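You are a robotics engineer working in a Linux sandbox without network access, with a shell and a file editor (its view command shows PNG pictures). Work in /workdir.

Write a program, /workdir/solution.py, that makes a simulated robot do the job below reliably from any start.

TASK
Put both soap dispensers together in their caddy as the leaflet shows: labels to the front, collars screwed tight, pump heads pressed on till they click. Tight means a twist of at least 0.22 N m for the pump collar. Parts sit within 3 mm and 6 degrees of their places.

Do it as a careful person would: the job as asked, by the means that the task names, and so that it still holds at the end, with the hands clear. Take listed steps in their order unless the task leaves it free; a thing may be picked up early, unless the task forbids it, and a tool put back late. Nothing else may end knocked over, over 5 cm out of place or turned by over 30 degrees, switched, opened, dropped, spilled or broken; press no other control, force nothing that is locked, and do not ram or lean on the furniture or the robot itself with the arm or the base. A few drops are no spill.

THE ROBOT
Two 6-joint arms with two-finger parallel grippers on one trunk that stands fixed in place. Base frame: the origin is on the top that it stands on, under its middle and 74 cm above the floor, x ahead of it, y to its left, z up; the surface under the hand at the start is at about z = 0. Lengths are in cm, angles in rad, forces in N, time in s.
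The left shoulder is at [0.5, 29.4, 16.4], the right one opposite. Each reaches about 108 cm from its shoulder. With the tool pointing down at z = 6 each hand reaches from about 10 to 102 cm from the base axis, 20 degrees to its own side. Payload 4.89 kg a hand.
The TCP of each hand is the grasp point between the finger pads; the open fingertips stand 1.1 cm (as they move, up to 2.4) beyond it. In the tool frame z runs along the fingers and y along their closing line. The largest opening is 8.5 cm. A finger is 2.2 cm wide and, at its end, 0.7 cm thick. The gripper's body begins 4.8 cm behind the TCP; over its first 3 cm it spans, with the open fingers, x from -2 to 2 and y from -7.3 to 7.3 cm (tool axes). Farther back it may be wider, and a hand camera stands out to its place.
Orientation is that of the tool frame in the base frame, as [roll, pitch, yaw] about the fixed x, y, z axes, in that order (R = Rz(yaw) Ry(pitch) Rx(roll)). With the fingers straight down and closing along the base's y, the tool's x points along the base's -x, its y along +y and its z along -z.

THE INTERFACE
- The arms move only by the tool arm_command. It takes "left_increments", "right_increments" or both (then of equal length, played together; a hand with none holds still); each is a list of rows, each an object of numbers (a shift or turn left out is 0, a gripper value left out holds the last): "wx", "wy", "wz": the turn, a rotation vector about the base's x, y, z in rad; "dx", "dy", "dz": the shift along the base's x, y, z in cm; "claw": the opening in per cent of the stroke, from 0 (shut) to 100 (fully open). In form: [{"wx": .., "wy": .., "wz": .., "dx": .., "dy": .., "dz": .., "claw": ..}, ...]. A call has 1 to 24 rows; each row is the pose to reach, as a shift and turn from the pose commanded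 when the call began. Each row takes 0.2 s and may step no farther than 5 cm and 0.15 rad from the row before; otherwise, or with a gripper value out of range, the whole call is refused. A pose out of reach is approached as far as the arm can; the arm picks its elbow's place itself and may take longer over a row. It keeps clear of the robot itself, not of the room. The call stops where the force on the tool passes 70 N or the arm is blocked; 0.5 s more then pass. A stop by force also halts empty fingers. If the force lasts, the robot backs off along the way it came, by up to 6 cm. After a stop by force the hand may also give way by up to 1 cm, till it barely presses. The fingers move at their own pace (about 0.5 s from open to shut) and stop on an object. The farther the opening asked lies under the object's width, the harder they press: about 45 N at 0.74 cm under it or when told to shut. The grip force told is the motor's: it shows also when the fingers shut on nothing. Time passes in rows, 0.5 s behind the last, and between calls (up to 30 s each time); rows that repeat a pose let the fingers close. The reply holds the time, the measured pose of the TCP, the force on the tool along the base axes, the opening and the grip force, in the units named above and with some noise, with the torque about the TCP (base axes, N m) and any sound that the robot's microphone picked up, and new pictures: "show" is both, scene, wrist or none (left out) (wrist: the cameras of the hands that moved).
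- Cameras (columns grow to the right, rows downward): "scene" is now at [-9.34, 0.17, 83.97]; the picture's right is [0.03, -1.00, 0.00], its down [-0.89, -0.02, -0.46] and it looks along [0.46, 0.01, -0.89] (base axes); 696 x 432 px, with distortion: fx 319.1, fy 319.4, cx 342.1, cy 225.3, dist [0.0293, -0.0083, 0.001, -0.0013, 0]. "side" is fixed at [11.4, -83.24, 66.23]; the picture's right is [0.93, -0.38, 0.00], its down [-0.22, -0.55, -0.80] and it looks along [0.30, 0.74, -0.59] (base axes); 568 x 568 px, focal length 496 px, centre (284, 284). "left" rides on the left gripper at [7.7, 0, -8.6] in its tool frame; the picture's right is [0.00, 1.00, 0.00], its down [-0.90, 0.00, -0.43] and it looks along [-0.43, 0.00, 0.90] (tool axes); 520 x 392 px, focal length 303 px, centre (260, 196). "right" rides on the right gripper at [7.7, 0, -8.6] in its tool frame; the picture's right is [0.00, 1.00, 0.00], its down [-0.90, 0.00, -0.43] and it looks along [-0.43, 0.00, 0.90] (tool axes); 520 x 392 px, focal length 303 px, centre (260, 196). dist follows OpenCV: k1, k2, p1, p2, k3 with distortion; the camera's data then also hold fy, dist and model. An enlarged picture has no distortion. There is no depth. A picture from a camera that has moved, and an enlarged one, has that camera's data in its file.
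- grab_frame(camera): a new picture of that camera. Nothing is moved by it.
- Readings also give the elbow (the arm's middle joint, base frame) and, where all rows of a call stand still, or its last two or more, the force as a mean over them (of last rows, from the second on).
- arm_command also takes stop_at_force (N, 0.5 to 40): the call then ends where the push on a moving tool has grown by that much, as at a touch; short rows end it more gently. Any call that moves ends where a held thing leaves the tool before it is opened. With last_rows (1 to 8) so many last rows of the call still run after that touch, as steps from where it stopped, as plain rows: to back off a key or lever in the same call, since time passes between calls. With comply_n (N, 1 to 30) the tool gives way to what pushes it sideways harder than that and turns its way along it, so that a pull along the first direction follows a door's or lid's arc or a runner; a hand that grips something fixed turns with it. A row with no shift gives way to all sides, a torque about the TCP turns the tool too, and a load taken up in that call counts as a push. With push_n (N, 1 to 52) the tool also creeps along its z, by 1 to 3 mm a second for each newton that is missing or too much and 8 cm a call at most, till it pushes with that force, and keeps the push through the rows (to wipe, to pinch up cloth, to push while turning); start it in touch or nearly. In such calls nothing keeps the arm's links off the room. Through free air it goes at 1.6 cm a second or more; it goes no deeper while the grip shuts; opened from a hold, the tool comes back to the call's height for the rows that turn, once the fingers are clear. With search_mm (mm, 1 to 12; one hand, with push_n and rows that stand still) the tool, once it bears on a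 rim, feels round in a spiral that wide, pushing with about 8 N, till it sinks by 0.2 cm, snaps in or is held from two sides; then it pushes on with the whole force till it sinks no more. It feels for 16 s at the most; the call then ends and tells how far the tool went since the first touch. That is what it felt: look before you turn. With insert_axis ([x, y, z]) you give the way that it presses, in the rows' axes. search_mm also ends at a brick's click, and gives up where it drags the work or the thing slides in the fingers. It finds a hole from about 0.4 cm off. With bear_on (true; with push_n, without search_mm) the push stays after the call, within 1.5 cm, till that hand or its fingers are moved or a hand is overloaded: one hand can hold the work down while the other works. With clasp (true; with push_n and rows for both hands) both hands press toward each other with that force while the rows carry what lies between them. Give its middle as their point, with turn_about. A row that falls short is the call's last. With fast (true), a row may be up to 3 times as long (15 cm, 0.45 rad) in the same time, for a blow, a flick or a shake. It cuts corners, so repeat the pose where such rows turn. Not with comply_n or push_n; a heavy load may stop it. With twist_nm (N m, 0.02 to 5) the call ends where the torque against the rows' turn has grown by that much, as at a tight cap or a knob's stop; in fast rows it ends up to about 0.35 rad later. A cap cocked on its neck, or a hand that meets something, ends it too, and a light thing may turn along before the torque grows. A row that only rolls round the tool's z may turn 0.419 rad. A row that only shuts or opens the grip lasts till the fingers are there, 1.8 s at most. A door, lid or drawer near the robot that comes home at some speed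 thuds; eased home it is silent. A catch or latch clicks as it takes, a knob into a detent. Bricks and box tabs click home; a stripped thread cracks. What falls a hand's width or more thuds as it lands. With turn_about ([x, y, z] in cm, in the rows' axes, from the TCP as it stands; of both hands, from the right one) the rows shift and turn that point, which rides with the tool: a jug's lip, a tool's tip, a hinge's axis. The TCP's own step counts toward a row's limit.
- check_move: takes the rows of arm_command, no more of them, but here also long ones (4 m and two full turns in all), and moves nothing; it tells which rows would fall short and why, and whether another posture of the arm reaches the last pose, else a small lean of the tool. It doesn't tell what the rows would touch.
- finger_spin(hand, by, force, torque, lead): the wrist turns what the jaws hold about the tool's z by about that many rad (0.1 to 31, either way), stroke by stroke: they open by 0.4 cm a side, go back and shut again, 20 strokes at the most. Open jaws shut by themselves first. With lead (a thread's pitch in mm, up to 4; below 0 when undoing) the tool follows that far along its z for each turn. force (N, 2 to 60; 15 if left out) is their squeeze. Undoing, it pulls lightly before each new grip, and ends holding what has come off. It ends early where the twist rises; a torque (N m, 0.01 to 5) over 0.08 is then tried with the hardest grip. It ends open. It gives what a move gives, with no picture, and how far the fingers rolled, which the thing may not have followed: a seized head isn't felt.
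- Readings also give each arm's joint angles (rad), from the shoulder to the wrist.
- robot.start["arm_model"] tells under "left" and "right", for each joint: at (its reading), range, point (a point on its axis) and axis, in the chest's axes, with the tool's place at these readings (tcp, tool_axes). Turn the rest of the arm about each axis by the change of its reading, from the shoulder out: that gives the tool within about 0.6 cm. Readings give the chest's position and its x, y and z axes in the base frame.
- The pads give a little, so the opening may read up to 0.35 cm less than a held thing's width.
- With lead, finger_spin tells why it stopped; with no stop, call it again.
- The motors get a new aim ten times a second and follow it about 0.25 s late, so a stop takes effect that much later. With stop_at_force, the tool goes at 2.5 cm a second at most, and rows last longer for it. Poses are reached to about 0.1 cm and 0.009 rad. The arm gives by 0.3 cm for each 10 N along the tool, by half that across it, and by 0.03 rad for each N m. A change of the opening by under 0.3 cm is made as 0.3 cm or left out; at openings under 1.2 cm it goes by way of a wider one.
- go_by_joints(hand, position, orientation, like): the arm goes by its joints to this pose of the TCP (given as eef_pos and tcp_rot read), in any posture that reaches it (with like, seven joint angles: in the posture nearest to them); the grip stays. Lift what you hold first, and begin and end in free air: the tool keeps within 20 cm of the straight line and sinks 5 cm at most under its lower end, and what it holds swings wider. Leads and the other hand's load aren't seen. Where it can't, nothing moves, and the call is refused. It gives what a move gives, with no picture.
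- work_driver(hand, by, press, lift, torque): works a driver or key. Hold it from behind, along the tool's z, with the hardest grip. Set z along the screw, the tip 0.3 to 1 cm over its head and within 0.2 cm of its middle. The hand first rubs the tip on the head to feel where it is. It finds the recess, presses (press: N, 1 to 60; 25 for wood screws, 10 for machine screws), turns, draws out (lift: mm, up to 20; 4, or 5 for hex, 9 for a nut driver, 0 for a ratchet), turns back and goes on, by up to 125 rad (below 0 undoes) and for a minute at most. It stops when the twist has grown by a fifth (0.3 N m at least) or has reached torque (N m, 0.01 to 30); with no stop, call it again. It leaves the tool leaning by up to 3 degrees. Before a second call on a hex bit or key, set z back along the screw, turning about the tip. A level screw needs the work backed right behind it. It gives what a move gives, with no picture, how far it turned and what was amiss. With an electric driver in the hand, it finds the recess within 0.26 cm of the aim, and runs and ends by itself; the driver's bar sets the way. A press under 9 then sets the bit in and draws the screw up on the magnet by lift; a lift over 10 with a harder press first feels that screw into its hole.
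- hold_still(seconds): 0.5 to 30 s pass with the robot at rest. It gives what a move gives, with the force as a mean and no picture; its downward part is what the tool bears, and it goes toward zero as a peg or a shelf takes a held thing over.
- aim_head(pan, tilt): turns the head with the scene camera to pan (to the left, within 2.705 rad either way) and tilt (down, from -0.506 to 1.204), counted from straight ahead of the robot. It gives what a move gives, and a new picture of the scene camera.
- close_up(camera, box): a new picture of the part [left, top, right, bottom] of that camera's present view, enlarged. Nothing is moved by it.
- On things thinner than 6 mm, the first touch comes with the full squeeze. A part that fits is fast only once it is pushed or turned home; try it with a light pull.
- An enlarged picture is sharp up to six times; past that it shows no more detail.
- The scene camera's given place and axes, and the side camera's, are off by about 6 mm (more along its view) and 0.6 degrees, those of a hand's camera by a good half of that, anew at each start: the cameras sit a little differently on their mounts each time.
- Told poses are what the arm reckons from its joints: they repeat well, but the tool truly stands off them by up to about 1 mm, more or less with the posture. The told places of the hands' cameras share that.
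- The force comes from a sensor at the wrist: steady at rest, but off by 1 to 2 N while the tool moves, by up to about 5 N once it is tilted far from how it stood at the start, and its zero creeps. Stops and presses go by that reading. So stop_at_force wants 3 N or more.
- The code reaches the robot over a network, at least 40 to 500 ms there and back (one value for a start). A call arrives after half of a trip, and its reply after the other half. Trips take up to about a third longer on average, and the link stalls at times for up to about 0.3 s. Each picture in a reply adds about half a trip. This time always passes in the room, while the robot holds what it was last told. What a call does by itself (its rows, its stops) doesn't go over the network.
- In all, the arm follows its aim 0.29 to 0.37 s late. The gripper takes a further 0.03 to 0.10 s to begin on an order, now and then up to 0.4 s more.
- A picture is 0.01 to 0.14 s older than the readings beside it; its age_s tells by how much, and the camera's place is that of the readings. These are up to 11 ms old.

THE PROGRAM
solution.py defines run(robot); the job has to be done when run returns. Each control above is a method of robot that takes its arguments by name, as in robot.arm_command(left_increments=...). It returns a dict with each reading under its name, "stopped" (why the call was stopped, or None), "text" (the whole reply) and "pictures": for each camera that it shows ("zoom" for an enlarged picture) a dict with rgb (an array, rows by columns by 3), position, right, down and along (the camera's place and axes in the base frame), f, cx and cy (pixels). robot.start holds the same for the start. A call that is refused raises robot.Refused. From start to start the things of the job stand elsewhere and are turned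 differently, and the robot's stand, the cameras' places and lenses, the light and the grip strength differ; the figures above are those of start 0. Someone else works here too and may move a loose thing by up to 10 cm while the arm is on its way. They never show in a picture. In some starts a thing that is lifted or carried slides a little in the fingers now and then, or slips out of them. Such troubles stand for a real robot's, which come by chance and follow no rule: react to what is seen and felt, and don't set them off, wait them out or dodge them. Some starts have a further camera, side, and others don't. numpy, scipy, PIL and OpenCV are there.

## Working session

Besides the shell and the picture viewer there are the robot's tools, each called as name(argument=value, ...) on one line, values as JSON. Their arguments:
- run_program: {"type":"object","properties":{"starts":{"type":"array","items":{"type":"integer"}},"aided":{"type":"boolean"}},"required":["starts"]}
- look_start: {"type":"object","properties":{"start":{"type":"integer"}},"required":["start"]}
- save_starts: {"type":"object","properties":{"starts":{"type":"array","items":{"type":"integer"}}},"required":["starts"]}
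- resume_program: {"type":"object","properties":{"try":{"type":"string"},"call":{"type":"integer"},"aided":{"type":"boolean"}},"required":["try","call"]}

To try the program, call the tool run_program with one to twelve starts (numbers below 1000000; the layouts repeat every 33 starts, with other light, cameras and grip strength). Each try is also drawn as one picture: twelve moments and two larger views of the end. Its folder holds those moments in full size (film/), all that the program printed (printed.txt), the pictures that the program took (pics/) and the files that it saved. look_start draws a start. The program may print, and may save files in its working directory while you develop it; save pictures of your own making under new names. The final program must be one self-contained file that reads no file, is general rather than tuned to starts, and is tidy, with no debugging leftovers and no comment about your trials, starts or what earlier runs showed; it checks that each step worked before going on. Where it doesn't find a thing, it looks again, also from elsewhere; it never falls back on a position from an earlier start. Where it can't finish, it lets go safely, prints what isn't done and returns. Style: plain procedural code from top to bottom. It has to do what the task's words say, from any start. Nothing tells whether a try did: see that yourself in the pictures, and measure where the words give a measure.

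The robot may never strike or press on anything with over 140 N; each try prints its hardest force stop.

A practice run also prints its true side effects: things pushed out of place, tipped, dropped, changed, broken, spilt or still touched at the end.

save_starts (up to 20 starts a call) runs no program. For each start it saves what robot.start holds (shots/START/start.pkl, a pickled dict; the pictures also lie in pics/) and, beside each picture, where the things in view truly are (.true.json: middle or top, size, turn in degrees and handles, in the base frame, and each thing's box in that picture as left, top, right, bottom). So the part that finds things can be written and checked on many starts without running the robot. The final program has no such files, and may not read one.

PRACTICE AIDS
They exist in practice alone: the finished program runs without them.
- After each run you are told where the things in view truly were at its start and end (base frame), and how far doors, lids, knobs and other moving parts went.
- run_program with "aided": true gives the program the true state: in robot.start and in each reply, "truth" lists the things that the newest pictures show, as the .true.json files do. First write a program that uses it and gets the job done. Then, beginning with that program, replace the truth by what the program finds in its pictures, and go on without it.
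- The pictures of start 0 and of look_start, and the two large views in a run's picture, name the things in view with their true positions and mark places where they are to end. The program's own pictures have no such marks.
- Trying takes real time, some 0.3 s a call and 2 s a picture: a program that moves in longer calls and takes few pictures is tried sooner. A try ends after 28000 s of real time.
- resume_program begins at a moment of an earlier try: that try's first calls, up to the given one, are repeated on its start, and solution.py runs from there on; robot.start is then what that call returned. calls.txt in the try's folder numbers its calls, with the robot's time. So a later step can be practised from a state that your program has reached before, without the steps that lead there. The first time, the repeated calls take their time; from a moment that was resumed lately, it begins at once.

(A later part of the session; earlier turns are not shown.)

run_program(starts=[330,335,338,339,346,354,356,358,362,331,342,347], aided=true)

```text
start 330: the program ran to its end; ended at 820 s after 413 calls; force stops 0; side effects: none; picture: runs/030_start330/film.png
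truly, at the start (base frame, cm): soap caddy middle [31.6, -1.8, 1.8], turned -76.0 degrees; hand soap bottle middle [26.4, 8.6, 5.3], turned 103.0 degrees; neck seal middle [30.4, 34.0, 1.4], turned -135.0 degrees; pump insert middle [43.5, -20.5, 8.1], turned -90.0 degrees; stem sleeve middle [17.2, 4.9, 0.6], turned -58.0 degrees; dish soap bottle middle [43.7, 41.1, 6.1], turned -130.0 degrees; neck seal middle [26.9, 24.2, 1.4], turned 69.0 degrees; pump insert middle [43.5, -29.5, 8.1], turned -90.0 degrees; stem sleeve middle [20.7, -25.7, 0.6], turned 8.0 degrees; pump collar middle [28.0, -17.0, 2.0], turned -90.0 degrees; pump head middle [34.6, -20.5, 2.1], turned -90.0 degrees; pump collar middle [28.0, -33.0, 2.0], turned -90.0 degrees; pump head middle [34.6, -29.5, 2.1], turned -90.0 degrees; leaflet middle [58.3, 0.0, 13.3], turned -93.0 degrees; napkin middle [37.2, -53.3, 2.7], its own corners [[41.1, -53.1, 0.6], [45.0, -59.4, 2.5], [28.7, -66.2, 0.7], [29.4, -41.4, 4.4]], 36% lying open; linen basket middle [37.0, -55.5, 3.3], turned -90.0 degrees
truly, at the end (base frame, cm): soap caddy middle [31.6, -1.8, 1.8], turned -77.0 degrees; hand soap bottle middle [30.6, 2.7, 6.5], turned -78.0 degrees; neck seal middle [32.8, -6.3, 11.9], turned 162.0 degrees; pump insert middle [30.6, 2.6, 9.0], turned -91.0 degrees; stem sleeve middle [30.5, 2.6, 13.4], turned -80.0 degrees; dish soap bottle middle [32.7, -6.3, 6.5], turned -79.0 degrees; neck seal middle [30.6, 2.6, 11.9], turned 42.0 degrees; pump insert middle [32.8, -6.3, 9.0], turned -64.0 degrees; stem sleeve middle [32.8, -6.3, 13.4], turned 31.0 degrees; pump collar middle [32.7, -6.3, 11.8], turned -92.0 degrees; pump head middle [29.2, 2.3, 15.7], turned -78.0 degrees; pump collar middle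 [30.6, 2.7, 11.8], turned -83.0 degrees; pump head middle [31.5, -6.6, 15.7], turned -77.0 degrees; napkin middle [37.2, -53.3, 2.7], its own corners [[41.1, -53.1, 0.6], [45.0, -59.4, 2.5], [28.7, -66.2, 0.7], [29.4, -41.4, 4.4]], 36% lying open; linen basket middle [37.0, -55.5, 3.3], turned -90.0 degrees

start 335: the program ran to its end; ended at 859 s after 433 calls; force stops 0; side effects: none; picture: runs/030_start335/film.png
truly, at the start (base frame, cm): soap caddy middle [32.9, 13.5, 1.8], turned -108.0 degrees; hand soap bottle middle [21.8, 58.2, 2.7], turned 91.0 degrees; neck seal middle [29.0, 40.5, 1.4], turned 88.0 degrees; pump insert middle [43.5, -5.5, 8.1], turned -90.0 degrees; stem sleeve middle [21.0, -18.5, 0.6], turned -82.0 degrees; dish soap bottle middle [19.6, 40.0, 6.1], turned 143.0 degrees; neck seal middle [42.8, 24.6, 0.4], turned -3.0 degrees; pump insert middle [43.5, -14.5, 8.1], turned -90.0 degrees; stem sleeve middle [19.4, 6.7, 0.6], turned 151.0 degrees; pump collar middle [28.0, -2.0, 2.0], turned -90.0 degrees; pump head middle [34.6, -5.5, 2.1], turned -90.0 degrees; pump collar middle [28.0, -18.0, 2.0], turned -90.0 degrees; pump head middle [34.6, -14.5, 2.1], turned -90.0 degrees; leaflet middle [57.8, 14.2, 13.3], turned -92.0 degrees; pump board middle [36.0, -10.0, 5.7], turned -90.0 degrees; bottle board middle [32.8, 40.6, 0.7], turned -83.0 degrees
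truly, at the end (base frame, cm): soap caddy middle [32.9, 13.5, 1.8], turned -108.0 degrees; hand soap bottle middle [34.3, 17.9, 6.5], turned -110.0 degrees; neck seal middle [34.4, 17.9, 11.9], turned 69.0 degrees; pump insert middle [34.4, 17.9, 9.0], turned -69.0 degrees; stem sleeve middle [34.3, 17.9, 13.4], turned -50.0 degrees; dish soap bottle middle [31.5, 9.1, 6.5], turned -110.0 degrees; neck seal middle [31.5, 9.2, 11.9], turned -37.0 degrees; pump insert middle [31.4, 9.2, 9.0], turned -70.0 degrees; stem sleeve middle [31.4, 9.1, 13.4], turned 138.0 degrees; pump collar middle [34.3, 17.9, 11.8], turned -98.0 degrees; pump head middle [33.1, 18.4, 15.6], turned -109.0 degrees; pump collar middle [31.5, 9.1, 11.8], turned 125.0 degrees; pump head middle [30.1, 9.6, 15.6], turned -108.0 degrees; napkin middle [37.2, -38.3, 2.7], its own corners [[41.1, -38.1, 0.6], [45.0, -44.4, 2.5], [28.7, -51.2, 0.7], [29.4, -26.4, 4.4]], 36% lying open; linen basket middle [37.0, -40.5, 3.3], turned -90.0 degrees; bottle board middle [32.8, 40.6, 0.7], turned -83.0 degrees

start 338: the program ran to its end; ended at 859 s after 423 calls; force stops 0; side effects: none; picture: runs/030_start338/film.png
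truly, at the start (base frame, cm): soap caddy middle [35.6, 9.3, 1.8], turned -72.0 degrees; hand soap bottle middle [15.2, 27.6, 2.7], turned -91.0 degrees; neck seal middle [16.9, 13.9, 0.4], turned -179.0 degrees; pump insert middle [43.5, -10.5, 8.1], turned -90.0 degrees; stem sleeve middle [50.7, -14.3, 0.6], turned -161.0 degrees; dish soap bottle middle [20.6, 43.0, 5.7], turned -73.0 degrees; neck seal middle [24.8, 3.1, 0.4], turned 137.0 degrees; pump insert middle [43.5, -19.5, 8.1], turned -90.0 degrees; stem sleeve middle [39.5, -9.0, 1.6], turned 179.0 degrees; pump collar middle [28.0, -7.0, 2.0], turned -90.0 degrees; pump head middle [34.6, -10.5, 2.1], turned -90.0 degrees; pump collar middle [28.0, -23.0, 2.0], turned -90.0 degrees; pump head middle [34.6, -19.5, 2.1], turned -90.0 degrees; leaflet middle [57.0, 10.0, 13.3], turned -90.0 degrees; pump board middle [36.0, -15.0, 5.7], turned -90.0 degrees; napkin middle [37.2, -43.3, 2.7], its own corners [[41.1, -43.1, 0.6], [45.0, -49.4, 2.5], [28.7, -56.2, 0.7], [29.4, -31.4, 4.4]], 36% lying open
truly, at the end (base frame, cm): soap caddy middle [35.5, 9.3, 1.8], turned -73.0 degrees; hand soap bottle middle [34.2, 13.7, 6.5], turned -75.0 degrees; neck seal middle [36.8, 4.9, 11.9], turned 179.0 degrees; pump insert middle [36.8, 4.8, 9.0], turned -93.0 degrees; stem sleeve middle [34.1, 13.7, 13.4], turned -130.0 degrees; dish soap bottle middle [36.9, 4.9, 6.5], turned -75.0 degrees; neck seal middle [34.2, 13.7, 11.9], turned 134.0 degrees; pump insert middle [34.2, 13.7, 9.0], turned -73.0 degrees; stem sleeve middle [36.9, 4.9, 13.4], turned -164.0 degrees; pump collar middle [34.2, 13.7, 11.8], turned -91.0 degrees; pump head middle [35.5, 4.5, 15.7], turned -75.0 degrees; pump collar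 middle [36.9, 4.9, 11.8], turned -88.0 degrees; pump head middle [32.9, 13.4, 15.7], turned -75.0 degrees; napkin middle [37.2, -43.3, 2.7], its own corners [[41.1, -43.1, 0.6], [45.0, -49.4, 2.5], [28.7, -56.2, 0.7], [29.4, -31.4, 4.4]], 36% lying open; linen basket middle [37.0, -45.5, 3.3], turned -90.0 degrees; bottle board middle [33.6, 32.4, 0.7], turned -93.0 degrees

start 339: the program ran to its end; ended at 883 s after 446 calls; force stops 0; side effects: none; picture: runs/030_start339/film.png
truly, at the start (base frame, cm): soap caddy middle [33.4, 0.4, 1.8], turned -83.0 degrees; hand soap bottle middle [22.7, 41.9, 2.7], turned 16.0 degrees; neck seal middle [20.6, 20.2, 0.4], turned -2.0 degrees; pump insert middle [43.5, -20.5, 8.1], turned -90.0 degrees; stem sleeve middle [22.2, -15.8, 0.6], turned -17.0 degrees; dish soap bottle middle [34.8, 20.1, 6.7], turned 9.0 degrees; neck seal middle [54.0, 26.4, 0.4], turned 83.0 degrees; pump insert middle [43.5, -29.5, 8.1], turned -90.0 degrees; stem sleeve middle [21.9, -5.1, 0.6], turned 57.0 degrees; pump collar middle [29.5, -15.8, 2.0], turned -14.0 degrees; pump head middle [34.7, -20.5, 2.1], turned -90.0 degrees; pump collar middle [28.0, -33.0, 2.0], turned -90.0 degrees; pump head middle [34.7, -29.5, 2.1], turned -90.0 degrees; leaflet middle [59.4, 0.5, 13.3], turned -87.0 degrees; pump board middle [36.0, -25.0, 5.7], turned -90.0 degrees; napkin middle [37.3, -53.3, 2.7], its own corners [[41.1, -53.1, 0.6], [45.0, -59.4, 2.5], [28.7, -66.2, 0.7], [29.4, -41.4, 4.4]], 36% lying open
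truly, at the end (base frame, cm): soap caddy middle [33.4, 0.4, 1.8], turned -84.0 degrees; hand soap bottle middle [33.0, 5.1, 6.5], turned -86.0 degrees; neck seal middle [33.9, -4.1, 11.9], turned -26.0 degrees; pump insert middle [33.9, -4.1, 9.0], turned -85.0 degrees; stem sleeve middle [33.8, -4.1, 13.4], turned -13.0 degrees; dish soap bottle middle [33.9, -4.1, 6.5], turned -86.0 degrees; neck seal middle [33.0, 5.1, 11.9], turned 40.0 degrees; pump insert middle [33.0, 5.1, 9.0], turned -40.0 degrees; stem sleeve middle [33.0, 5.2, 13.4], turned 55.0 degrees; pump collar middle [33.9, -4.1, 11.8], turned -16.0 degrees; pump head middle [31.7, 5.0, 15.7], turned -86.0 degrees; pump collar middle [33.0, 5.1, 11.8], turned -91.0 degrees; pump head middle [32.5, -4.2, 15.7], turned -86.0 degrees; napkin middle [37.3, -53.3, 2.7], its own corners [[41.1, -53.1, 0.6], [45.0, -59.4, 2.5], [28.7, -66.2, 0.7], [29.4, -41.4, 4.4]], 36% lying open; linen basket middle [37.0, -55.5, 3.3], turned -90.0 degrees

start 346: the program ran to its end; ended at 872 s after 401 calls; force stops 0; side effects: none; picture: runs/030_start346/film.png
truly, at the start (base frame, cm): soap caddy middle [35.7, 9.1, 1.8], turned -96.0 degrees; hand soap bottle middle [28.0, 52.7, 2.7], turned -178.0 degrees; neck seal middle [11.3, 23.2, 0.4], turned -174.0 degrees; pump insert middle [43.5, -10.5, 8.1], turned -90.0 degrees; stem sleeve middle [26.5, 20.5, 0.6], turned 33.0 degrees; dish soap bottle middle [48.8, 39.7, 5.7], turned 110.0 degrees; neck seal middle [40.8, 24.5, 1.4], turned 11.0 degrees; pump insert middle [43.5, -19.5, 8.1], turned -90.0 degrees; stem sleeve middle [55.2, -22.6, 0.6], turned 11.0 degrees; pump collar middle [26.7, -8.2, 2.0], turned -126.0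 degrees; pump head middle [36.2, -10.5, 2.1], turned 93.0 degrees; pump collar middle [28.0, -23.0, 2.0], turned -90.0 degrees; pump head middle [34.7, -19.5, 2.1], turned -90.0 degrees; leaflet middle [60.9, 8.6, 13.3], turned -83.0 degrees; napkin middle [37.3, -43.3, 2.7], its own corners [[41.1, -43.1, 0.6], [45.0, -49.4, 2.5], [28.7, -56.2, 0.7], [29.4, -31.4, 4.4]], 36% lying open; pump board middle [36.0, -15.0, 5.7], turned -90.0 degrees
truly, at the end (base frame, cm): soap caddy middle [35.7, 9.1, 1.8], turned -98.0 degrees; hand soap bottle middle [36.3, 13.7, 6.5], turned -100.0 degrees; neck seal middle [35.0, 4.5, 11.9], turned 162.0 degrees; pump insert middle [36.3, 13.7, 9.0], turned -67.0 degrees; stem sleeve middle [35.0, 4.4, 13.4], turned 24.0 degrees; dish soap bottle middle [35.1, 4.5, 6.5], turned -100.0 degrees; neck seal middle [36.3, 13.6, 11.9], turned -1.0 degrees; pump insert middle [35.0, 4.5, 9.0], turned -63.0 degrees; stem sleeve middle [36.2, 13.7, 13.4], turned 12.0 degrees; pump collar middle [36.3, 13.7, 11.8], turned -139.0 degrees; pump head middle [35.0, 13.9, 15.6], turned -99.0 degrees; pump collar middle [35.1, 4.5, 11.8], turned -71.0 degrees; pump head middle [33.7, 4.7, 15.7], turned -99.0 degrees; napkin middle [37.3, -43.3, 2.7], its own corners [[41.1, -43.1, 0.6], [45.0, -49.4, 2.5], [28.7, -56.2, 0.7], [29.4, -31.4, 4.4]], 36% lying open; linen basket middle [37.0, -45.5, 3.3], turned -90.0 degrees; bottle board middle [33.6, 34.7, 0.7], turned -92.0 degrees

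start 354: the program ran to its end; ended at 837 s after 437 calls; force stops 0; side effects: none; picture: runs/030_start354/film.png
truly, at the start (base frame, cm): soap caddy middle [34.0, -1.7, 1.8], turned -91.0 degrees; hand soap bottle middle [21.0, 16.0, 5.7], turned 2.0 degrees; neck seal middle [30.6, 31.1, 1.4], turned -84.0 degrees; pump insert middle [41.0, -19.1, 8.1], turned -86.0 degrees; stem sleeve middle [41.6, -6.3, 0.6], turned -66.0 degrees; dish soap bottle middle [21.7, 40.8, 2.7], turned 15.0 degrees; neck seal middle [41.0, 23.4, 1.4], turned 55.0 degrees; pump insert middle [41.6, -28.1, 8.1], turned -86.0 degrees; stem sleeve middle [48.3, -28.2, 0.6], turned -43.0 degrees; pump collar middle [25.3, -16.6, 2.0], turned -86.0 degrees; pump head middle [32.2, -19.7, 2.1], turned -86.0 degrees; pump collar middle [26.3, -32.6, 2.0], turned -86.0 degrees; pump head middle [32.7, -28.7, 2.1], turned -86.0 degrees; leaflet middle [60.8, 0.2, 13.3], turned -88.0 degrees; pump board middle [33.8, -24.1, 5.7], turned -86.0 degrees; napkin middle [37.2, -53.3, 2.7], its own corners [[41.1, -53.1, 0.6], [45.0, -59.4, 2.5], [28.7, -66.2, 0.7], [29.4, -41.4, 4.4]], 36% lying open
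truly, at the end (base frame, cm): soap caddy middle [34.0, -1.7, 1.8], turned -93.0 degrees; hand soap bottle middle [34.3, 3.0, 6.5], turned -94.0 degrees; neck seal middle [33.7, -6.3, 11.9], turned -154.0 degrees; pump insert middle [34.4, 3.0, 9.0], turned -75.0 degrees; stem sleeve middle [33.8, -6.2, 13.4], turned -77.0 degrees; dish soap bottle middle [33.8, -6.2, 6.5], turned -94.0 degrees; neck seal middle [34.3, 2.9, 11.9], turned 21.0 degrees; pump insert middle [33.8, -6.2, 9.0], turned -72.0 degrees; stem sleeve middle [34.4, 3.0, 13.4], turned -47.0 degrees; pump collar middle [34.3, 3.0, 11.8], turned 110.0 degrees; pump head middle [33.0, 3.1, 15.7], turned -95.0 degrees; pump collar middle [33.8, -6.2, 11.8], turned 147.0 degrees; pump head middle [32.4, -6.1, 15.7], turned -94.0 degrees; napkin middle [37.2, -53.3, 2.7], its own corners [[41.1, -53.1, 0.6], [45.0, -59.4, 2.5], [28.7, -66.2, 0.7], [29.4, -41.4, 4.4]], 36% lying open; linen basket middle [37.0, -55.5, 3.3], turned -90.0 degrees

start 356: the program ran to its end; ended at 338 s after 187 calls; force stops 0; side effects: none; picture: runs/030_start356/film.png
truly, at the start (base frame, cm): soap caddy middle [31.8, 9.2, 1.8], turned -79.0 degrees; hand soap bottle middle [22.0, 28.4, 6.2], turned -25.0 degrees; neck seal middle [36.3, 56.0, 0.4], turned 81.0 degrees; pump insert middle [43.5, -10.5, 8.1], turned -90.0 degrees; stem sleeve middle [19.8, 3.4, 0.6], turned -172.0 degrees; dish soap bottle middle [45.2, 52.3, 2.7], turned 169.0 degrees; neck seal middle [15.9, 14.3, 0.4], turned 118.0 degrees; pump insert middle [43.5, -19.5, 8.1], turned -90.0 degrees; stem sleeve middle [43.8, -1.1, 0.6], turned 102.0 degrees; pump collar middle [28.0, -7.0, 2.0], turned -90.0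 degrees; pump head middle [34.2, -10.1, 2.1], turned -18.0 degrees; pump collar middle [28.0, -23.0, 2.0], turned -90.0 degrees; pump head middle [34.6, -19.5, 2.1], turned -90.0 degrees; leaflet middle [57.0, 10.0, 13.3], turned -90.0 degrees; bottle board middle [35.2, 32.7, 0.7], turned -89.0 degrees; pump board middle [36.0, -15.0, 5.7], turned -90.0 degrees
truly, at the end (base frame, cm): soap caddy middle [31.8, 9.2, 1.8], turned -79.0 degrees; hand soap bottle middle [30.9, 13.7, 6.5], turned -79.0 degrees; neck seal middle [36.3, 56.0, 0.4], turned 81.0 degrees; pump insert middle [43.5, -10.5, 8.1], turned -90.0 degrees; stem sleeve middle [19.8, 3.4, 0.6], turned -172.0 degrees; dish soap bottle middle [10.8, 25.5, 3.4], turned -121.0 degrees; neck seal middle [15.9, 14.3, 0.4], turned 118.0 degrees; pump insert middle [43.5, -19.5, 8.1], turned -90.0 degrees; stem sleeve middle [43.8, -1.1, 0.6], turned 102.0 degrees; pump collar middle [28.0, -7.0, 2.0], turned -90.0 degrees; pump head middle [34.2, -10.1, 2.1], turned -18.0 degrees; pump collar middle [28.0, -23.0, 2.0], turned -90.0 degrees; pump head middle [34.6, -19.5, 2.1], turned -90.0 degrees; bottle board middle [35.2, 32.7, 0.7], turned -89.0 degrees; napkin middle [37.2, -43.3, 2.7], its own corners [[41.1, -43.1, 0.6], [45.0, -49.4, 2.5], [28.7, -56.2, 0.7], [29.4, -31.4, 4.4]], 36% lying open; linen basket middle [37.0, -45.5, 3.3], turned -90.0 degrees
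255 s: the green bottle slipped out of the fingers
304 s: the green bottle cannot be reached
322 s: the green bottle cannot be reached
338 s: the green bottle cannot be reached

start 358: the program ran to its end; ended at 1049 s after 539 calls; force stops 0; side effects: none; picture: runs/030_start358/film.png
truly, at the start (base frame, cm): soap caddy middle [28.3, -4.4, 1.8], turned -107.0 degrees; hand soap bottle middle [15.3, 1.2, 5.7], turned -160.0 degrees; neck seal middle [13.2, 8.3, 0.4], turned 162.0 degrees; pump insert middle [37.3, -25.3, 8.1], turned -94.0 degrees; stem sleeve middle [39.6, -14.3, 0.6], turned -103.0 degrees; dish soap bottle middle [49.9, 25.5, 2.7], turned -101.0 degrees; neck seal middle [23.2, 29.5, 1.0], turned -180.0 degrees; pump insert middle [36.8, -34.2, 8.1], turned -94.0 degrees; stem sleeve middle [11.1, -16.7, 0.6], turned 154.0 degrees; pump collar middle [22.1, -20.8, 2.0], turned -94.0 degrees; pump head middle [28.5, -24.7, 2.1], turned -94.0 degrees; pump collar middle [19.0, -37.5, 2.0], turned 16.0 degrees; pump head middle [27.9, -33.7, 2.1], turned -94.0 degrees; leaflet middle [52.0, -5.0, 13.3], turned -90.0 degrees; napkin middle [32.3, -58.3, 2.7], its own corners [[36.1, -58.1, 0.6], [40.0, -64.4, 2.5], [23.7, -71.2, 0.7], [24.4, -46.4, 4.4]], 36% lying open; linen basket middle [32.0, -60.5, 3.3], turned -90.0 degrees
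truly, at the end (base frame, cm): soap caddy middle [28.3, -4.4, 1.8], turned -108.0 degrees; hand soap bottle middle [29.6, 0.0, 6.5], turned -109.0 degrees; neck seal middle [29.6, 0.0, 11.9], turned 161.0 degrees; pump insert middle [29.6, 0.0, 9.0], turned -53.0 degrees; stem sleeve middle [29.6, -0.1, 13.4], turned -100.0 degrees; dish soap bottle middle [26.9, -8.8, 6.5], turned -110.0 degrees; neck seal middle [26.9, -8.8, 11.9], turned -51.0 degrees; pump insert middle [26.9, -8.8, 9.0], turned -63.0 degrees; stem sleeve middle [26.8, -8.8, 13.4], turned -178.0 degrees; pump collar middle [29.6, 0.0, 11.8], turned -95.0 degrees; pump head middle [28.3, 0.4, 15.7], turned -109.0 degrees; pump collar middle [26.9, -8.8, 11.8], turned -34.0 degrees; pump head middle [25.6, -8.3, 15.7], turned -110.0 degrees; napkin middle [32.3, -58.3, 2.7], its own corners [[36.1, -58.1, 0.6], [40.0, -64.4, 2.5], [23.7, -71.2, 0.7], [24.4, -46.4, 4.4]], 36% lying open; linen basket middle [32.0, -60.5, 3.3], turned -90.0 degrees; pump board middle [29.6, -29.3, 5.7], turned -94.0 degrees
348 s: the seal is not where it was seen
360 s: the seal is not where it was seen

start 362: the program ran to its end; ended at 915 s after 399 calls; force stops 0; side effects: none; picture: runs/030_start362/film.png
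truly, at the start (base frame, cm): soap caddy middle [34.4, 15.8, 1.8], turned -90.0 degrees; hand soap bottle middle [23.1, 25.1, 5.7], turned 81.0 degrees; neck seal middle [31.8, 45.5, 1.4], turned 8.0 degrees; pump insert middle [43.5, -5.5, 8.1], turned -90.0 degrees; stem sleeve middle [32.2, -0.6, 1.6], turned 133.0 degrees; dish soap bottle middle [19.1, 57.1, 2.7], turned -65.0 degrees; neck seal middle [43.1, 51.3, 1.0], turned 100.0 degrees; pump insert middle [43.5, -14.5, 8.1], turned -90.0 degrees; stem sleeve middle [25.4, 13.6, 0.6], turned -139.0 degrees; pump collar middle [28.0, -2.0, 2.0], turned -90.0 degrees; pump head middle [34.6, -5.5, 2.1], turned -90.0 degrees; pump collar middle [26.5, -19.7, 2.0], turned 1.0 degrees; pump head middle [34.6, -14.5, 2.1], turned -90.0 degrees; leaflet middle [60.8, 14.0, 13.3], turned -101.0 degrees; bottle board middle [33.9, 41.1, 0.7], turned -82.0 degrees; pump board middle [36.0, -10.0, 5.7], turned -90.0 degrees
truly, at the end (base frame, cm): soap caddy middle [34.4, 15.8, 1.8], turned -91.0 degrees; hand soap bottle middle [34.5, 20.4, 6.5], turned -93.0 degrees; neck seal middle [34.4, 20.4, 11.9], turned -42.0 degrees; pump insert middle [34.4, 11.2, 9.0], turned -76.0 degrees; stem sleeve middle [34.4, 11.2, 13.4], turned 158.0 degrees; dish soap bottle middle [34.4, 11.2, 6.5], turned -93.0 degrees; neck seal middle [34.4, 11.2, 11.9], turned 50.0 degrees; pump insert middle [34.4, 20.4, 9.0], turned -67.0 degrees; stem sleeve middle [34.4, 20.3, 13.4], turned -139.0 degrees; pump collar middle [34.5, 20.4, 11.8], turned -70.0 degrees; pump head middle [33.0, 11.2, 15.7], turned -92.0 degrees; pump collar middle [34.4, 11.2, 11.8], turned 3.0 degrees; pump head middle [33.1, 20.4, 15.6], turned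 -92.0 degrees; napkin middle [37.2, -38.3, 2.7], its own corners [[41.1, -38.1, 0.6], [45.0, -44.4, 2.5], [28.7, -51.2, 0.7], [29.4, -26.4, 4.4]], 36% lying open; linen basket middle [37.0, -40.5, 3.3], turned -90.0 degrees; bottle board middle [33.9, 41.1, 0.7], turned -82.0 degrees

start 331: the program ran to its end; ended at 766 s after 394 calls; force stops 0; side effects: none; picture: runs/030_start331/film.png
truly, at the start (base frame, cm): soap caddy middle [34.0, 10.0, 1.8], turned -90.0 degrees; hand soap bottle middle [19.6, 5.2, 5.7], turned -55.0 degrees; neck seal middle [43.2, 38.1, 0.9], turned 110.0 degrees; pump insert middle [43.5, -10.5, 8.1], turned -90.0 degrees; stem sleeve middle [20.1, -2.7, 0.6], turned 57.0 degrees; dish soap bottle middle [34.3, 25.9, 6.7], turned -7.0 degrees; neck seal middle [44.6, 14.6, 0.4], turned 87.0 degrees; pump insert middle [43.5, -19.5, 8.1], turned -90.0 degrees; stem sleeve middle [33.0, -2.4, 0.6], turned -60.0 degrees; pump collar middle [28.0, -7.0, 2.0], turned -90.0 degrees; pump head middle [34.6, -10.5, 2.1], turned -90.0 degrees; pump collar middle [26.8, -22.2, 2.0], turned -109.0 degrees; pump head middle [34.6, -19.5, 2.1], turned -90.0 degrees; leaflet middle [59.8, 8.0, 13.3], turned -93.0 degrees; bottle board middle [32.4, 32.3, 0.7], turned -91.0 degrees; pump board middle [36.0, -15.0, 5.7], turned -90.0 degrees
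truly, at the end (base frame, cm): soap caddy middle [34.0, 10.0, 1.8], turned -90.0 degrees; hand soap bottle middle [34.0, 14.6, 6.5], turned -92.0 degrees; neck seal middle [34.0, 5.4, 11.9], turned 69.0 degrees; pump insert middle [34.0, 5.5, 9.0], turned -77.0 degrees; stem sleeve middle [34.0, 5.5, 13.4], turned 61.0 degrees; dish soap bottle middle [34.0, 5.5, 6.5], turned -90.0 degrees; neck seal middle [34.0, 14.6, 11.9], turned 88.0 degrees; pump insert middle [34.0, 14.7, 9.0], turned -69.0 degrees; stem sleeve middle [34.0, 14.7, 13.4], turned -57.0 degrees; pump collar middle [34.0, 14.6, 11.8], turned -87.0 degrees; pump head middle [32.7, 5.5, 15.6], turned -91.0 degrees; pump collar middle [34.0, 5.5, 11.8], turned -108.0 degrees; pump head middle [32.6, 14.7, 15.6], turned -92.0 degrees; napkin middle [37.2, -43.3, 2.7], its own corners [[41.1, -43.1, 0.6], [45.0, -49.4, 2.5], [28.7, -56.2, 0.7], [29.4, -31.4, 4.4]], 36% lying open; linen basket middle [37.0, -45.5, 3.3], turned -90.0 degrees; bottle board middle [32.4, 32.3, 0.7], turned -91.0 degrees

start 342: the program ran to its end; ended at 319 s after 229 calls; force stops 0; side effects: soap collar0 is still touched; picture: runs/030_start342/film.png
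truly, at the start (base frame, cm): soap caddy middle [33.9, 7.2, 1.8], turned -92.0 degrees; hand soap bottle middle [41.1, 39.2, 6.7], turned 3.0 degrees; neck seal middle [10.8, 25.2, 0.4], turned 116.0 degrees; pump insert middle [43.5, -10.5, 8.1], turned -90.0 degrees; stem sleeve middle [15.9, -6.5, 0.6], turned 48.0 degrees; dish soap bottle middle [19.3, 21.8, 5.7], turned -94.0 degrees; neck seal middle [39.8, 26.4, 1.4], turned -141.0 degrees; pump insert middle [43.5, -19.5, 8.1], turned -90.0 degrees; stem sleeve middle [26.0, 6.8, 0.6], turned 18.0 degrees; pump collar middle [28.0, -7.0, 2.0], turned -90.0 degrees; pump head middle [34.6, -10.5, 2.1], turned -90.0 degrees; pump collar middle [28.0, -23.0, 2.0], turned -90.0 degrees; pump head middle [34.6, -19.5, 2.1], turned -90.0 degrees; leaflet middle [59.8, 10.1, 13.3], turned -90.0 degrees; pump board middle [36.0, -15.0, 5.7], turned -90.0 degrees; napkin middle [37.2, -43.3, 2.7], its own corners [[41.1, -43.1, 0.6], [45.0, -49.4, 2.5], [28.7, -56.2, 0.7], [29.4, -31.4, 4.4]], 36% lying open
truly, at the end (base frame, cm): soap caddy middle [33.9, 7.2, 1.8], turned -92.0 degrees; hand soap bottle middle [34.1, 11.7, 6.5], turned -92.0 degrees; neck seal middle [34.2, 11.6, 11.9], turned 88.0 degrees; pump insert middle [34.2, 11.6, 9.0], turned -62.0 degrees; stem sleeve middle [15.9, -6.5, 0.6], turned 48.0 degrees; dish soap bottle middle [33.6, 2.6, 6.5], turned -92.0 degrees; neck seal middle [35.4, 1.9, 22.1], turned -175.0 degrees; pump insert middle [35.1, 2.0, 19.3], turned -53.0 degrees; stem sleeve middle [26.0, 6.8, 0.6], turned 18.0 degrees; pump collar middle [35.7, 1.9, 23.8], turned -89.0 degrees; pump head middle [34.6, -10.5, 2.1], turned -90.0 degrees; pump collar middle [28.0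, -23.0, 2.0], turned -90.0 degrees; pump head middle [34.6, -19.5, 2.1], turned -90.0 degrees; pump board middle [36.0, -15.0, 5.7], turned -90.0 degrees; leaflet middle [59.8, 10.1, 13.3], turned -90.0 degrees; bottle board middle [35.0, 34.0, 0.7], turned -90.0 degrees
831, in _
    g = [of_kind('caddy')[0]] + ([S.stacks[pocket][SEATS[step].guide]] if SEATS[step].guide else [])
                                  ~~~~~~~~~~~~~~~~^^^^^^^^^^^^^^^^^^^
KeyError: 'insert'

start 347: the program ran to its end; ended at 729 s after 407 calls; force stops 0; side effects: none; picture: runs/030_start347/film.png
truly, at the start (base frame, cm): soap caddy middle [34.1, 7.7, 1.8], turned -78.0 degrees; hand soap bottle middle [18.6, 27.1, 5.7], turned -95.0 degrees; neck seal middle [25.3, 26.3, 1.4], turned -168.0 degrees; pump insert middle [43.5, -10.5, 8.1], turned -90.0 degrees; stem sleeve middle [58.2, -18.5, 0.6], turned 92.0 degrees; dish soap bottle middle [44.5, 38.8, 6.7], turned -5.0 degrees; neck seal middle [21.9, 13.6, 0.4], turned 114.0 degrees; pump insert middle [43.5, -19.5, 8.1], turned -90.0 degrees; stem sleeve middle [42.7, -5.5, 1.6], turned 55.0 degrees; pump collar middle [26.2, -8.7, 2.0], turned 167.0 degrees; pump head middle [34.7, -10.5, 2.1], turned -90.0 degrees; pump collar middle [26.5, -22.0, 2.0], turned 35.0 degrees; pump head middle [34.7, -19.5, 2.1], turned -90.0 degrees; leaflet middle [60.3, 7.7, 13.3], turned -84.0 degrees; napkin middle [37.3, -43.3, 2.7], its own corners [[41.1, -43.1, 0.6], [45.0, -49.4, 2.5], [28.7, -56.2, 0.7], [29.4, -31.4, 4.4]], 36% lying open; linen basket middle [37.0, -45.5, 3.3], turned -90.0 degrees
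truly, at the end (base frame, cm): soap caddy middle [34.1, 7.7, 1.8], turned -79.0 degrees; hand soap bottle middle [33.2, 12.2, 6.5], turned -81.0 degrees; neck seal middle [35.0, 3.2, 11.9], turned 155.0 degrees; pump insert middle [33.2, 12.2, 9.0], turned -75.0 degrees; stem sleeve middle [35.1, 3.1, 13.4], turned 101.0 degrees; dish soap bottle middle [35.1, 3.1, 6.5], turned -80.0 degrees; neck seal middle [33.2, 12.2, 11.9], turned 129.0 degrees; pump insert middle [35.1, 3.2, 9.0], turned -80.0 degrees; stem sleeve middle [33.2, 12.1, 13.4], turned 73.0 degrees; pump collar middle [33.2, 12.2, 11.8], turned 25.0 degrees; pump head middle [33.7, 2.9, 15.6], turned -79.0 degrees; pump collar middle [35.1, 3.1, 11.8], turned 45.0 degrees; pump head middle [31.9, 11.9, 15.6], turned -79.0 degrees; napkin middle [37.3, -43.3, 2.7], its own corners [[41.1, -43.1, 0.6], [45.0, -49.4, 2.5], [28.7, -56.2, 0.7], [29.4, -31.4, 4.4]], 36% lying open; linen basket middle [37.0, -45.5, 3.3], turned -90.0 degrees; bottle board middle [35.0, 34.0, 0.7], turned -90.0 degrees
554 s: the fingers missed the sleeve
594 s: the sleeve is not where it was seen
```

```bash
cd /workdir; tail -60 runs/030_start342/log.txt | cut -c1-260
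```

```text
210 299s R feel<grasp<fetch<install n13 {'stop_at_force': 8} p[28.02 -6.91  3.6 ] tilt0 yaw72 gap4.92 g0 F[-0.4  0.1  0.3]  
211 300s R set_gap<take_hold<grasp<fetch n1  p[28.02 -6.9   3.59] tilt0 yaw72 gap3.53 g32 F[-0.4  0.2 -0.1]  
212 301s R glide<rise<lift<fetch n1  p[27.99 -6.89  4.54] tilt0 yaw72 gap3.53 g32 F[-0.6  0.  -1. ]  
213 302s R glide<lift<fetch<install n2  p[27.96 -6.91  8.57] tilt0 yaw72 gap3.53 g33 F[ 0.   0.1 -1.1]  
215 304s R travel<reach_one<put_on<install n8  p[35.72  2.1  25.26] tilt0 yaw73 gap3.53 g32 F[-0.4  0.4 -0.9]  
216 R close_up look<check_grip<put_on<install
    grip [0.03 0.1  2.6 ] axis [ 0. -0. -1.] collar 0.54 at[35.63  2.1  22.66] tilt0.2 yaw-2 err[-0.07  0.1  -0.04] truetilt0 dyaw177
217 R close_up look<sight_caddy<sight_seat<put_on
    caddy [-0.02  0.  ] caddy 0.46 at[33.95  7.16  0.  ] tilt0.0 yaw178 err[ 0.05 -0.04  0.  ] truetilt0 dyaw-0
218 R close_up look<sight_seat<put_on<install
    seat True [0.46, 0.51] caddy 0.27 at[33.95  7.16  0.  ] tilt0.0 yaw178 err[ 0.05 -0.04  0.  ] truetilt0 dyaw-0 insert 0.53 at[33.78  2.62  2.3 ] tilt0.0 yaw178 err[ 0.08  0.12 -0.  ] truetilt0 dyaw-40
219 306s R glide<put_on<install n2  p[33.82  2.62 21.07] tilt0 yaw73 gap3.53 g32 F[ 0.2  0.1 -0.5]  
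220 307s R glide<put_on<install n1  p[33.94  2.63 18.95] tilt1 yaw73 gap3.53 g32 F[-0.5  0.2 -0.8]  
221 312s R feel<put_on<install n20 {'stop_at_force': 5} p[33.81  2.61 16.24] tilt0 yaw73 gap3.53 g32 F[-0.2  0.1 -0.2]  
222 315s R feel<put_on<install n14 {'stop_at_force': 5} p[33.97  2.68 14.84] tilt1 yaw73 gap3.53 g32 F[ 0.1 -0.7  0.9] STOP stopped in row 12 (right hand): touch 
223 R close_up look<check_grip<put_on<install
    grip [0.02 0.09 2.62] axis [ 0. -0. -1.] collar 0.49 at[33.87  2.67 12.22] tilt0.3 yaw-3 err[-0.03  0.07 -0.08] truetilt1 dyaw176
224 317s R glide<rise<put_on<install n3  p[33.96  2.7  20.32] tilt1 yaw73 gap3.53 g32 F[ 0.1 -0.2 -1.4]  
226 318s R travel<reach_one<put_on<install n4  p[35.77  1.98 25.34] tilt0 yaw73 gap3.53 g32 F[-0.7 -0.4 -1.1]  
227 R close_up look<check_grip<put_on<install
    grip [0.02 0.1  2.61] axis [ 0.01 -0.   -1.  ] collar 0.50 at[35.68  1.98 22.73] tilt0.2 yaw-2 err[-0.03  0.08 -0.07] truetilt0 dyaw177
228 R close_up look<sight_caddy<sight_seat<put_on
    caddy [-0.01  0.01] caddy 0.46 at[33.94  7.17  0.  ] tilt0.0 yaw178 err[ 0.04 -0.03  0.  ] truetilt0 dyaw-0
229 R close_up look<sight_seat<put_on<install
Traceback (most recent call last):
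  File "solution.py", line 1799, in _new
    out = old(*a, **k)
  File "solution.py", line 1527, in sight_seat
    raise Setback(f'the {guide.kind} no longer shows on its seat')
<run_path>.Setback: the insert no longer shows on its seat

During handling of the above exception, another exception occurred:

Traceback (most recent call last):
  File "solution.py", line 1866, in run
    try: (globals()[SCENE] if SCENE else _run)(Proxy(robot))
         ~~~~~~~~~~~~~~~~~~~~~~~~~~~~~~~~~~~~~^^^^^^^^^^^^^^
  File "solution.py", line 1720, in run
    while open_jobs() and sum(S.attempts.values()) < 60 and persist(install):
                                                            ~~~~~~~^^^^^^^^^
  File "solution.py", line 1857, in persist
    return _persist(action, *a)
  File "solution.py", line 1697, in persist
    action(*arguments)
    ~~~~~~^^^^^^^^^^^^
  File "solution.py", line 1669, in install
    put_on(step, pocket)
    ~~~~~~^^^^^^^^^^^^^^
  File "solution.py", line 1550, in put_on
    if not is_blind and not sight_seat(hand, step, pocket):
                            ~~~~~~~~~~^^^^^^^^^^^^^^^^^^^^
  File "solution.py", line 1801, in _new
    post(None, *a, **k); raise
    ~~~~^^^^^^^^^^^^^^^
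  File "solution.py", line 1831, in _
    g = [of_kind('caddy')[0]] + ([S.stacks[pocket][SEATS[step].guide]] if SEATS[step].guide else [])
                                  ~~~~~~~~~~~~~~~~^^^^^^^^^^^^^^^^^^^
KeyError: 'insert'

cpu 49
```

```bash
cd /workdir; grep -n "slipped" runs/030_start356/log.txt; awk '/is fitted/{f=1} f' runs/030_start356/log.txt | grep -v "grab_frame\|overview" | cut -c1-220 | head -120
```

```text
155:## 255 s: the green bottle slipped out of the fingers
## 157 s: the bottle is fitted (amber bottle)
===== install [('bottle', 'green bottle')] call 90 cpu 40 real 349
92 162s R park<travel<reach_one<inspect n19  p[ 40.01 -45.99  42.03] tilt0 yaw-0 gap8.51 g0 F[-0.2 -0.1  0.3]  
94 167s L travel<reach_one<inspect<grasp n20  p[39.79 42.65 27.98] tilt27 yaw-6 gap8.51 g0 F[ 1.1 -0.8 -1. ]  
95 169s L travel<reach_one<inspect<grasp n3  p[35.48 44.59 21.25] tilt24 yaw-3 gap8.51 g0 F[ 0.6 -0.7 -0.4]  
96 L close_up look<inspect<grasp<fetch
98 174s L travel<reach_one<inspect<grasp n17  p[54.53 49.34 22.83] tilt35 yaw-102 gap8.51 g0 F[ 1.7 -0.6  0.1]  
99 L close_up look<inspect<grasp<fetch
    recognise green bottle 0.58 at[44.11 46.85  2.66] tilt90.0 yaw-154 err[-0.07  0.11 -0.04] truetilt90 dyaw127
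    label False [ 0.   -1.15 -9.24 -0.54] green bottle 0.58 at[44.11 46.85  2.66] tilt90.0 yaw-154 err[-0.07  0.11 -0.04] truetilt90 dyaw127
101 182s L travel<reach_one<inspect<grasp n20  p[53.38 44.31 21.95] tilt26 yaw48 gap8.51 g0 F[ 1.2 -0.2  0.4]  
102 185s L travel<reach_one<inspect<grasp n7  p[53.05 42.75 21.27] tilt24 yaw86 gap8.51 g0 F[ 1.1 -0.6  0.9]  
103 L close_up look<inspect<grasp<fetch
    recognise green bottle 0.59 at[44.08 46.88  2.67] tilt90.0 yaw-157 err[-0.08  0.13 -0.03] truetilt90 dyaw124
    label True [  0.    -1.11 -13.78  -1.01] green bottle 0.59 at[44.08 46.88  2.67] tilt90.0 yaw-157 err[-0.08  0.13 -0.03] truetilt90 dyaw124
105 193s L travel<hover_over<grasp<fetch n20  p[48.13 52.46 20.99] tilt15 yaw-41 gap7.44 g0 F[ 0.4 -0.7  0.1]  
106 196s L travel<hover_over<grasp<fetch n11  p[45.84 56.2  11.81] tilt15 yaw-101 gap7.44 g0 F[0.1 0.3 0.4]  
    plan 1 left cost13.5 gap7.4 directFalse nearFalse p[45.39 53.89  3.16] z[-0.05 -0.25 -0.97] y[ 0.98 -0.18 -0.  ]
107 L close_up look<grasp<fetch<install
    recognise green bottle 0.55 at[44.12 46.84  2.67] tilt90.0 yaw155 err[-0.02  0.09 -0.03] truetilt90 dyaw76
    label True [  0.    -1.15 -15.92  -1.01] green bottle 0.55 at[44.12 46.84  2.67] tilt90.0 yaw155 err[-0.02  0.09 -0.03] truetilt90 dyaw76
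109 202s L travel<hover_over<grasp<fetch n2  p[45.86 56.07 11.83] tilt15 yaw-100 gap7.44 g0 F[-0.3  0.4  0. ]  
    plan 1 left cost12.4 gap7.4 directFalse nearTrue p[45.46 53.85  3.16] z[-0.05 -0.25 -0.97] y[ 0.98 -0.19 -0.  ]
110 206s L feel<grasp<fetch<install n20 {'stop_at_force': 8} p[45.45 53.82  3.21] tilt15 yaw-101 gap7.44 g0 F[0.4 0.1 0. ]  
111 208s L set_gap<take_hold<grasp<fetch n1  p[45.44 53.82  3.21] tilt15 yaw-101 gap5.39 g22 F[-0.2  0.3 -0.4]  
112 209s L glide<rise<lift<fetch n1  p[45.42 53.8   4.18] tilt15 yaw-101 gap5.39 g23 F[-0.4  0.3 -1.9]  
113 210s L glide<lift<fetch<install n2  p[45.67 54.82  8.1 ] tilt15 yaw-101 gap5.39 g23 F[-0.2 -0.4 -1.9]  
114 L close_up look<check_grip<set_down<fetch
    grip [-6.9   0.13  2.29] axis [ 0.97 -0.   -0.25] green bottle 0.49 at[44.4  47.67  7.64] tilt90.2 yaw-78 err[ 0.07 -0.08  0.02] truetilt90 dyaw-157
116 218s L travel<reach_one<set_down<fetch n20  p[33.57 31.64 11.82] tilt63 yaw-20 gap5.39 g22 F[ 2.7  0.1 -0.7]  
117 221s L travel<reach_one<set_down<fetch n9  p[18.45 21.18 10.56] tilt75 yaw31 gap5.39 g22 F[ 4.   0.  -1.2]  
118 225s L feel<set_down<fetch<install n15 {'stop_at_force': 4} p[18.46 21.16  7.31] tilt76 yaw29 gap5.39 g23 F[3.9 0.5 1. ] STOP stopped in row 15 (left hand): touch 
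119 226s L set_gap<let_go<set_down<fetch n1  p[18.46 21.16  7.3 ] tilt76 yaw29 gap6.64 g0 F[4.1 0.  0.4]  
120 227s L glide<set_down<fetch<install n3  p[23.54 24.07  8.77] tilt76 yaw29 gap6.64 g0 F[ 3.3 -0.4  1. ]  
122 233s L travel<reach_one<inspect<grasp n20  p[18.54 26.55 25.19] tilt16 yaw-68 gap8.51 g0 F[ 0.9 -0.5  0. ]  
123 235s L travel<reach_one<inspect<grasp n5  p[17.93 27.52 27.16] tilt1 yaw-90 gap8.51 g0 F[ 0.  -0.4 -0.4]  
124 L close_up look<inspect<grasp<fetch
126 239s L travel<reach_one<inspect<grasp n15  p[16.41 12.54 26.42] tilt26 yaw5 gap8.51 g0 F[ 1.3 -0.7  0.1]  
127 L close_up look<inspect<grasp<fetch
    recognise green bottle 0.46 at[17.99 21.02  0.  ] tilt0.0 yaw-150 err[-0.01  0.12 -0.05] truetilt0 dyaw0
    label True [ 1.5   0.    0.   -1.37] green bottle 0.46 at[17.99 21.02  0.  ] tilt0.0 yaw-150 err[-0.01  0.12 -0.05] truetilt0 dyaw0
129 242s L travel<hover_over<grasp<fetch n7  p[17.95 21.03 16.59] tilt0 yaw30 gap7.44 g0 F[ 0.3 -0.2 -0.5]  
    plan 2 left cost-1.1 gap7.4 directTrue nearFalse p[17.99 21.02  7.52] z[-0. -0. -1.] y[-0.5   0.87 -0.  ]
130 L close_up look<grasp<fetch<install
    recognise green bottle 0.51 at[17.99 21.03  0.  ] tilt0.0 yaw-150 err[-0.01  0.13 -0.05] truetilt0 dyaw-0
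    label True [ 1.6   0.    0.   -1.39] green bottle 0.51 at[17.99 21.03  0.  ] tilt0.0 yaw-150 err[-0.01  0.13 -0.05] truetilt0 dyaw-0
132 244s L travel<hover_over<grasp<fetch n2  p[18.01 21.01 16.48] tilt0 yaw30 gap7.44 g0 F[ 0.1 -0.3 -0.4]  
    plan 2 left cost-1.7 gap7.4 directTrue nearTrue p[17.99 21.03  7.52] z[-0. -0. -1.] y[-0.49  0.87  0.  ]
133 248s L feel<grasp<fetch<install n19 {'stop_at_force': 8} p[17.97 21.02  7.5 ] tilt0 yaw30 gap7.44 g0 F[-0.1 -0.7  0.2]  
134 250s L set_gap<take_hold<grasp<fetch n1  p[17.97 21.01  7.55] tilt0 yaw29 gap5.39 g22 F[-1.  -0.1  1.6]  
135 251s L glide<rise<lift<fetch n2  p[17.97 21.   10.69] tilt0 yaw29 gap5.39 g23 F[ 0.1 -0.8 -1.6]  
136 252s L glide<lift<fetch<install n2  p[17.9  21.04 14.69] tilt0 yaw29 gap5.39 g23 F[ 0.4 -0.3 -2.5]  
138 255s L travel<reach_one<put_on<install n11  p[26.28 13.69 28.24] tilt0 yaw19 gap4.44 g0 F[ 0.  -0.2 -0.2] STOP stopped in row 7 (left hand): the held thing left the tool heard: thud
## 255 s: the green bottle slipped out of the fingers
     pump board 0.57 at[ 35.99 -14.98  -0.  ] tilt0.0 yaw-180 err[-0.01  0.02 -0.  ] truetilt0 dyaw0
     caddy 0.54 at[31.81  9.27 -0.  ] tilt0.0 yaw-169 err[ 0.01  0.07 -0.  ] truetilt0 dyaw0
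     bottle board 0.68 at[35.13 32.77 -0.  ] tilt0.0 yaw-179
     leaflet 0.45 at[57.12 10.04  0.  ] tilt0.0 yaw-180 err[ 0.12  0.04 -0.05] truetilt0 dyaw0
     basket 0.30 at[ 37.02 -45.17  -0.  ] tilt0.0 yaw-180
     amber bottle 0.52 at[30.96 13.8   0.8 ] tilt0.0 yaw-169 err[ 0.06  0.1  -0.05] truetilt0 dyaw0
     green bottle 0.51 at[15.56 22.73  3.67] tilt92.2 yaw-119 err[-0.08  0.14  0.05] truetilt90 dyaw92
     insert 0.48 at[ 43.51 -19.47   1.4 ] tilt0.0 yaw-174 err[0.01 0.03 0.  ] truetilt0 dyaw6
     insert 0.40 at[ 43.53 -10.53   1.4 ] tilt0.0 yaw-180 err[ 0.03 -0.03  0.  ] truetilt0 dyaw0
     head 0.46 at[ 36.03 -19.52   1.  ] tilt0.0 yaw180 err[ 0.11 -0.01 -0.  ] truetilt0 dyaw-0
     head 0.40 at[34.6  -8.78  1.  ] tilt0.0 yaw-107 err[ 0.01  0.06 -0.  ] truetilt0 dyaw1
     collar 0.51 at[28.01 -7.    1.  ] tilt0.0 yaw-2 err[ 0.01  0.   -0.  ] truetilt0 dyaw178
     collar 0.43 at[ 28. -23.   1.] tilt0.0 yaw0 err[ 0. -0. -0.] truetilt0 dyaw-180
     seal 0.62 at[15.88 14.28 -0.  ] tilt0.0 yaw0 err[-0.02 -0.02 -0.  ] truetilt0 dyaw-28
     seal 0.50 at[36.24 56.11 -0.  ] tilt0.0 yaw-0 err[-0.06  0.11 -0.  ] truetilt0 dyaw9
     sleeve 0.44 at[43.9  -1.16 -0.  ] tilt0.0 yaw1 err[ 0.1  -0.06 -0.  ] truetilt0 dyaw-11
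     sleeve 0.35 at[19.85  3.47 -0.  ] tilt0.0 yaw0 err[ 0.05  0.07 -0.  ] truetilt0 dyaw-98
    spare head 0.17 at[ 68.82 -58.63   0.  ] tilt0.0 yaw164 err[ 32.94 -38.77  -1.  ] truetilt0 dyaw-16
    spare seal 0.17 at[44.01 -1.07  0.  ] tilt0.0 yaw0 err[ 28.11 -15.37   0.  ] truetilt0 dyaw-28
    cpu 69 corr {'left': array([ 0.1 ,  0.33,  0.25, -0.23, -0.08, -0.08]), 'right': array([ 0.09, -0.02, -0.17,  0.02,  0.35,  0.07])}
162 294s L travel<reach_one<inspect<grasp n7  p[25.78 19.15 18.76] tilt62 yaw33 gap8.51 g0 F[ 4.2 -1.2  0.9]  
163 L close_up look<inspect<grasp<fetch
165 297s L travel<reach_one<inspect<grasp n11  p[ 4.24 25.49 24.85] tilt0 yaw0 gap8.51 g0 F[ 0.3 -0.6 -0.7]  
166 L close_up look<inspect<grasp<fetch
    recognise green bottle 0.56 at[15.58 22.79  3.45] tilt90.7 yaw-120 err[-0.05  0.21 -0.02] truetilt90 dyaw91
    label False [ 0.   -1.09 -3.04  0.  ] green bottle 0.56 at[15.58 22.79  3.45] tilt90.7 yaw-120 err[-0.05  0.21 -0.02] truetilt90 dyaw91
168 304s L travel<reach_one<inspect<grasp n14  p[15.59 30.88 24.69] tilt14 yaw-91 gap8.51 g0 F[ 0.3 -0.9 -0.3]  
169 L close_up look<inspect<grasp<fetch
    recognise green bottle 0.43 at[15.56 22.72  3.57] tilt91.4 yaw-120 err[-0.05  0.17  0.04] truetilt90 dyaw91
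    label False [ 0.   -0.87 -7.71  0.  ] green bottle 0.43 at[15.56 22.72  3.57] tilt91.4 yaw-120 err[-0.05  0.17  0.04] truetilt90 dyaw91
## 304 s: the green bottle cannot be reached
171 313s L travel<reach_one<inspect<grasp n15  p[23.06 25.54 22.24] tilt51 yaw-0 gap8.51 g0 F[ 2.4 -0.9  0.9]  
172 L close_up look<inspect<grasp<fetch
174 317s L travel<reach_one<inspect<grasp n9  p[ 4.27 25.63 24.86] tilt0 yaw0 gap8.51 g0 F[ 0.  -0.6 -0.3]  
175 L close_up look<inspect<grasp<fetch
    recognise green bottle 0.49 at[15.61 22.75  3.35] tilt90.0 yaw-121 err[-0.03  0.17 -0.05] truetilt90 dyaw90
    label False [ 0.   -1.19 -4.97  0.  ] green bottle 0.49 at[15.61 22.75  3.35] tilt90.0 yaw-121 err[-0.03  0.17 -0.05] truetilt90 dyaw90
177 322s L travel<reach_one<inspect<grasp n8  p[13.93 11.34 20.33] tilt46 yaw17 gap8.51 g0 F[ 2.7 -1.2  0.5]  
178 L close_up look<inspect<grasp<fetch
    recognise green bottle 0.49 at[15.61 22.76  3.43] tilt90.3 yaw-121 err[-0.03  0.17  0.  ] truetilt90 dyaw90
    label False [ 0.   -6.93 -5.42  0.  ] green bottle 0.49 at[15.61 22.76  3.43] tilt90.3 yaw-121 err[-0.03  0.17  0.  ] truetilt90 dyaw90
## 322 s: the green bottle cannot be reached
180 328s L travel<reach_one<inspect<grasp n5  p[20.92 13.79 19.55] tilt55 yaw30 gap8.51 g0 F[ 3.1 -1.1  1.1]  
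181 L close_up look<inspect<grasp<fetch
183 332s L travel<reach_one<inspect<grasp n10  p[ 4.32 25.59 24.86] tilt0 yaw-0 gap8.51 g0 F[-0.2 -1.  -0.1]  
184 L close_up look<inspect<grasp<fetch
    recognise green bottle 0.56 at[15.61 22.84  3.37] tilt89.4 yaw-121 err[-0.05  0.22  0.03] truetilt90 dyaw90
    label False [ 0.   -2.78 -1.02  0.  ] green bottle 0.56 at[15.61 22.84  3.37] tilt89.4 yaw-121 err[-0.05  0.22  0.03] truetilt90 dyaw90
186 338s L travel<reach_one<inspect<grasp n15  p[19.07 27.25 24.17] tilt26 yaw-95 gap8.51 g0 F[ 0.6 -1.5  0.5]  
187 L close_up look<inspect<grasp<fetch
    recognise green bottle 0.54 at[15.57 22.71  3.57] tilt90.5 yaw-121 err[-0.06  0.13  0.13] truetilt90 dyaw90
    label False [ 0.   -2.84 -6.27  0.  ] green bottle 0.54 at[15.57 22.71  3.57] tilt90.5 yaw-121 err[-0.06  0.13  0.13] truetilt90 dyaw90
## 338 s: the green bottle cannot be reached
GIVEN UP
cpu 91
```

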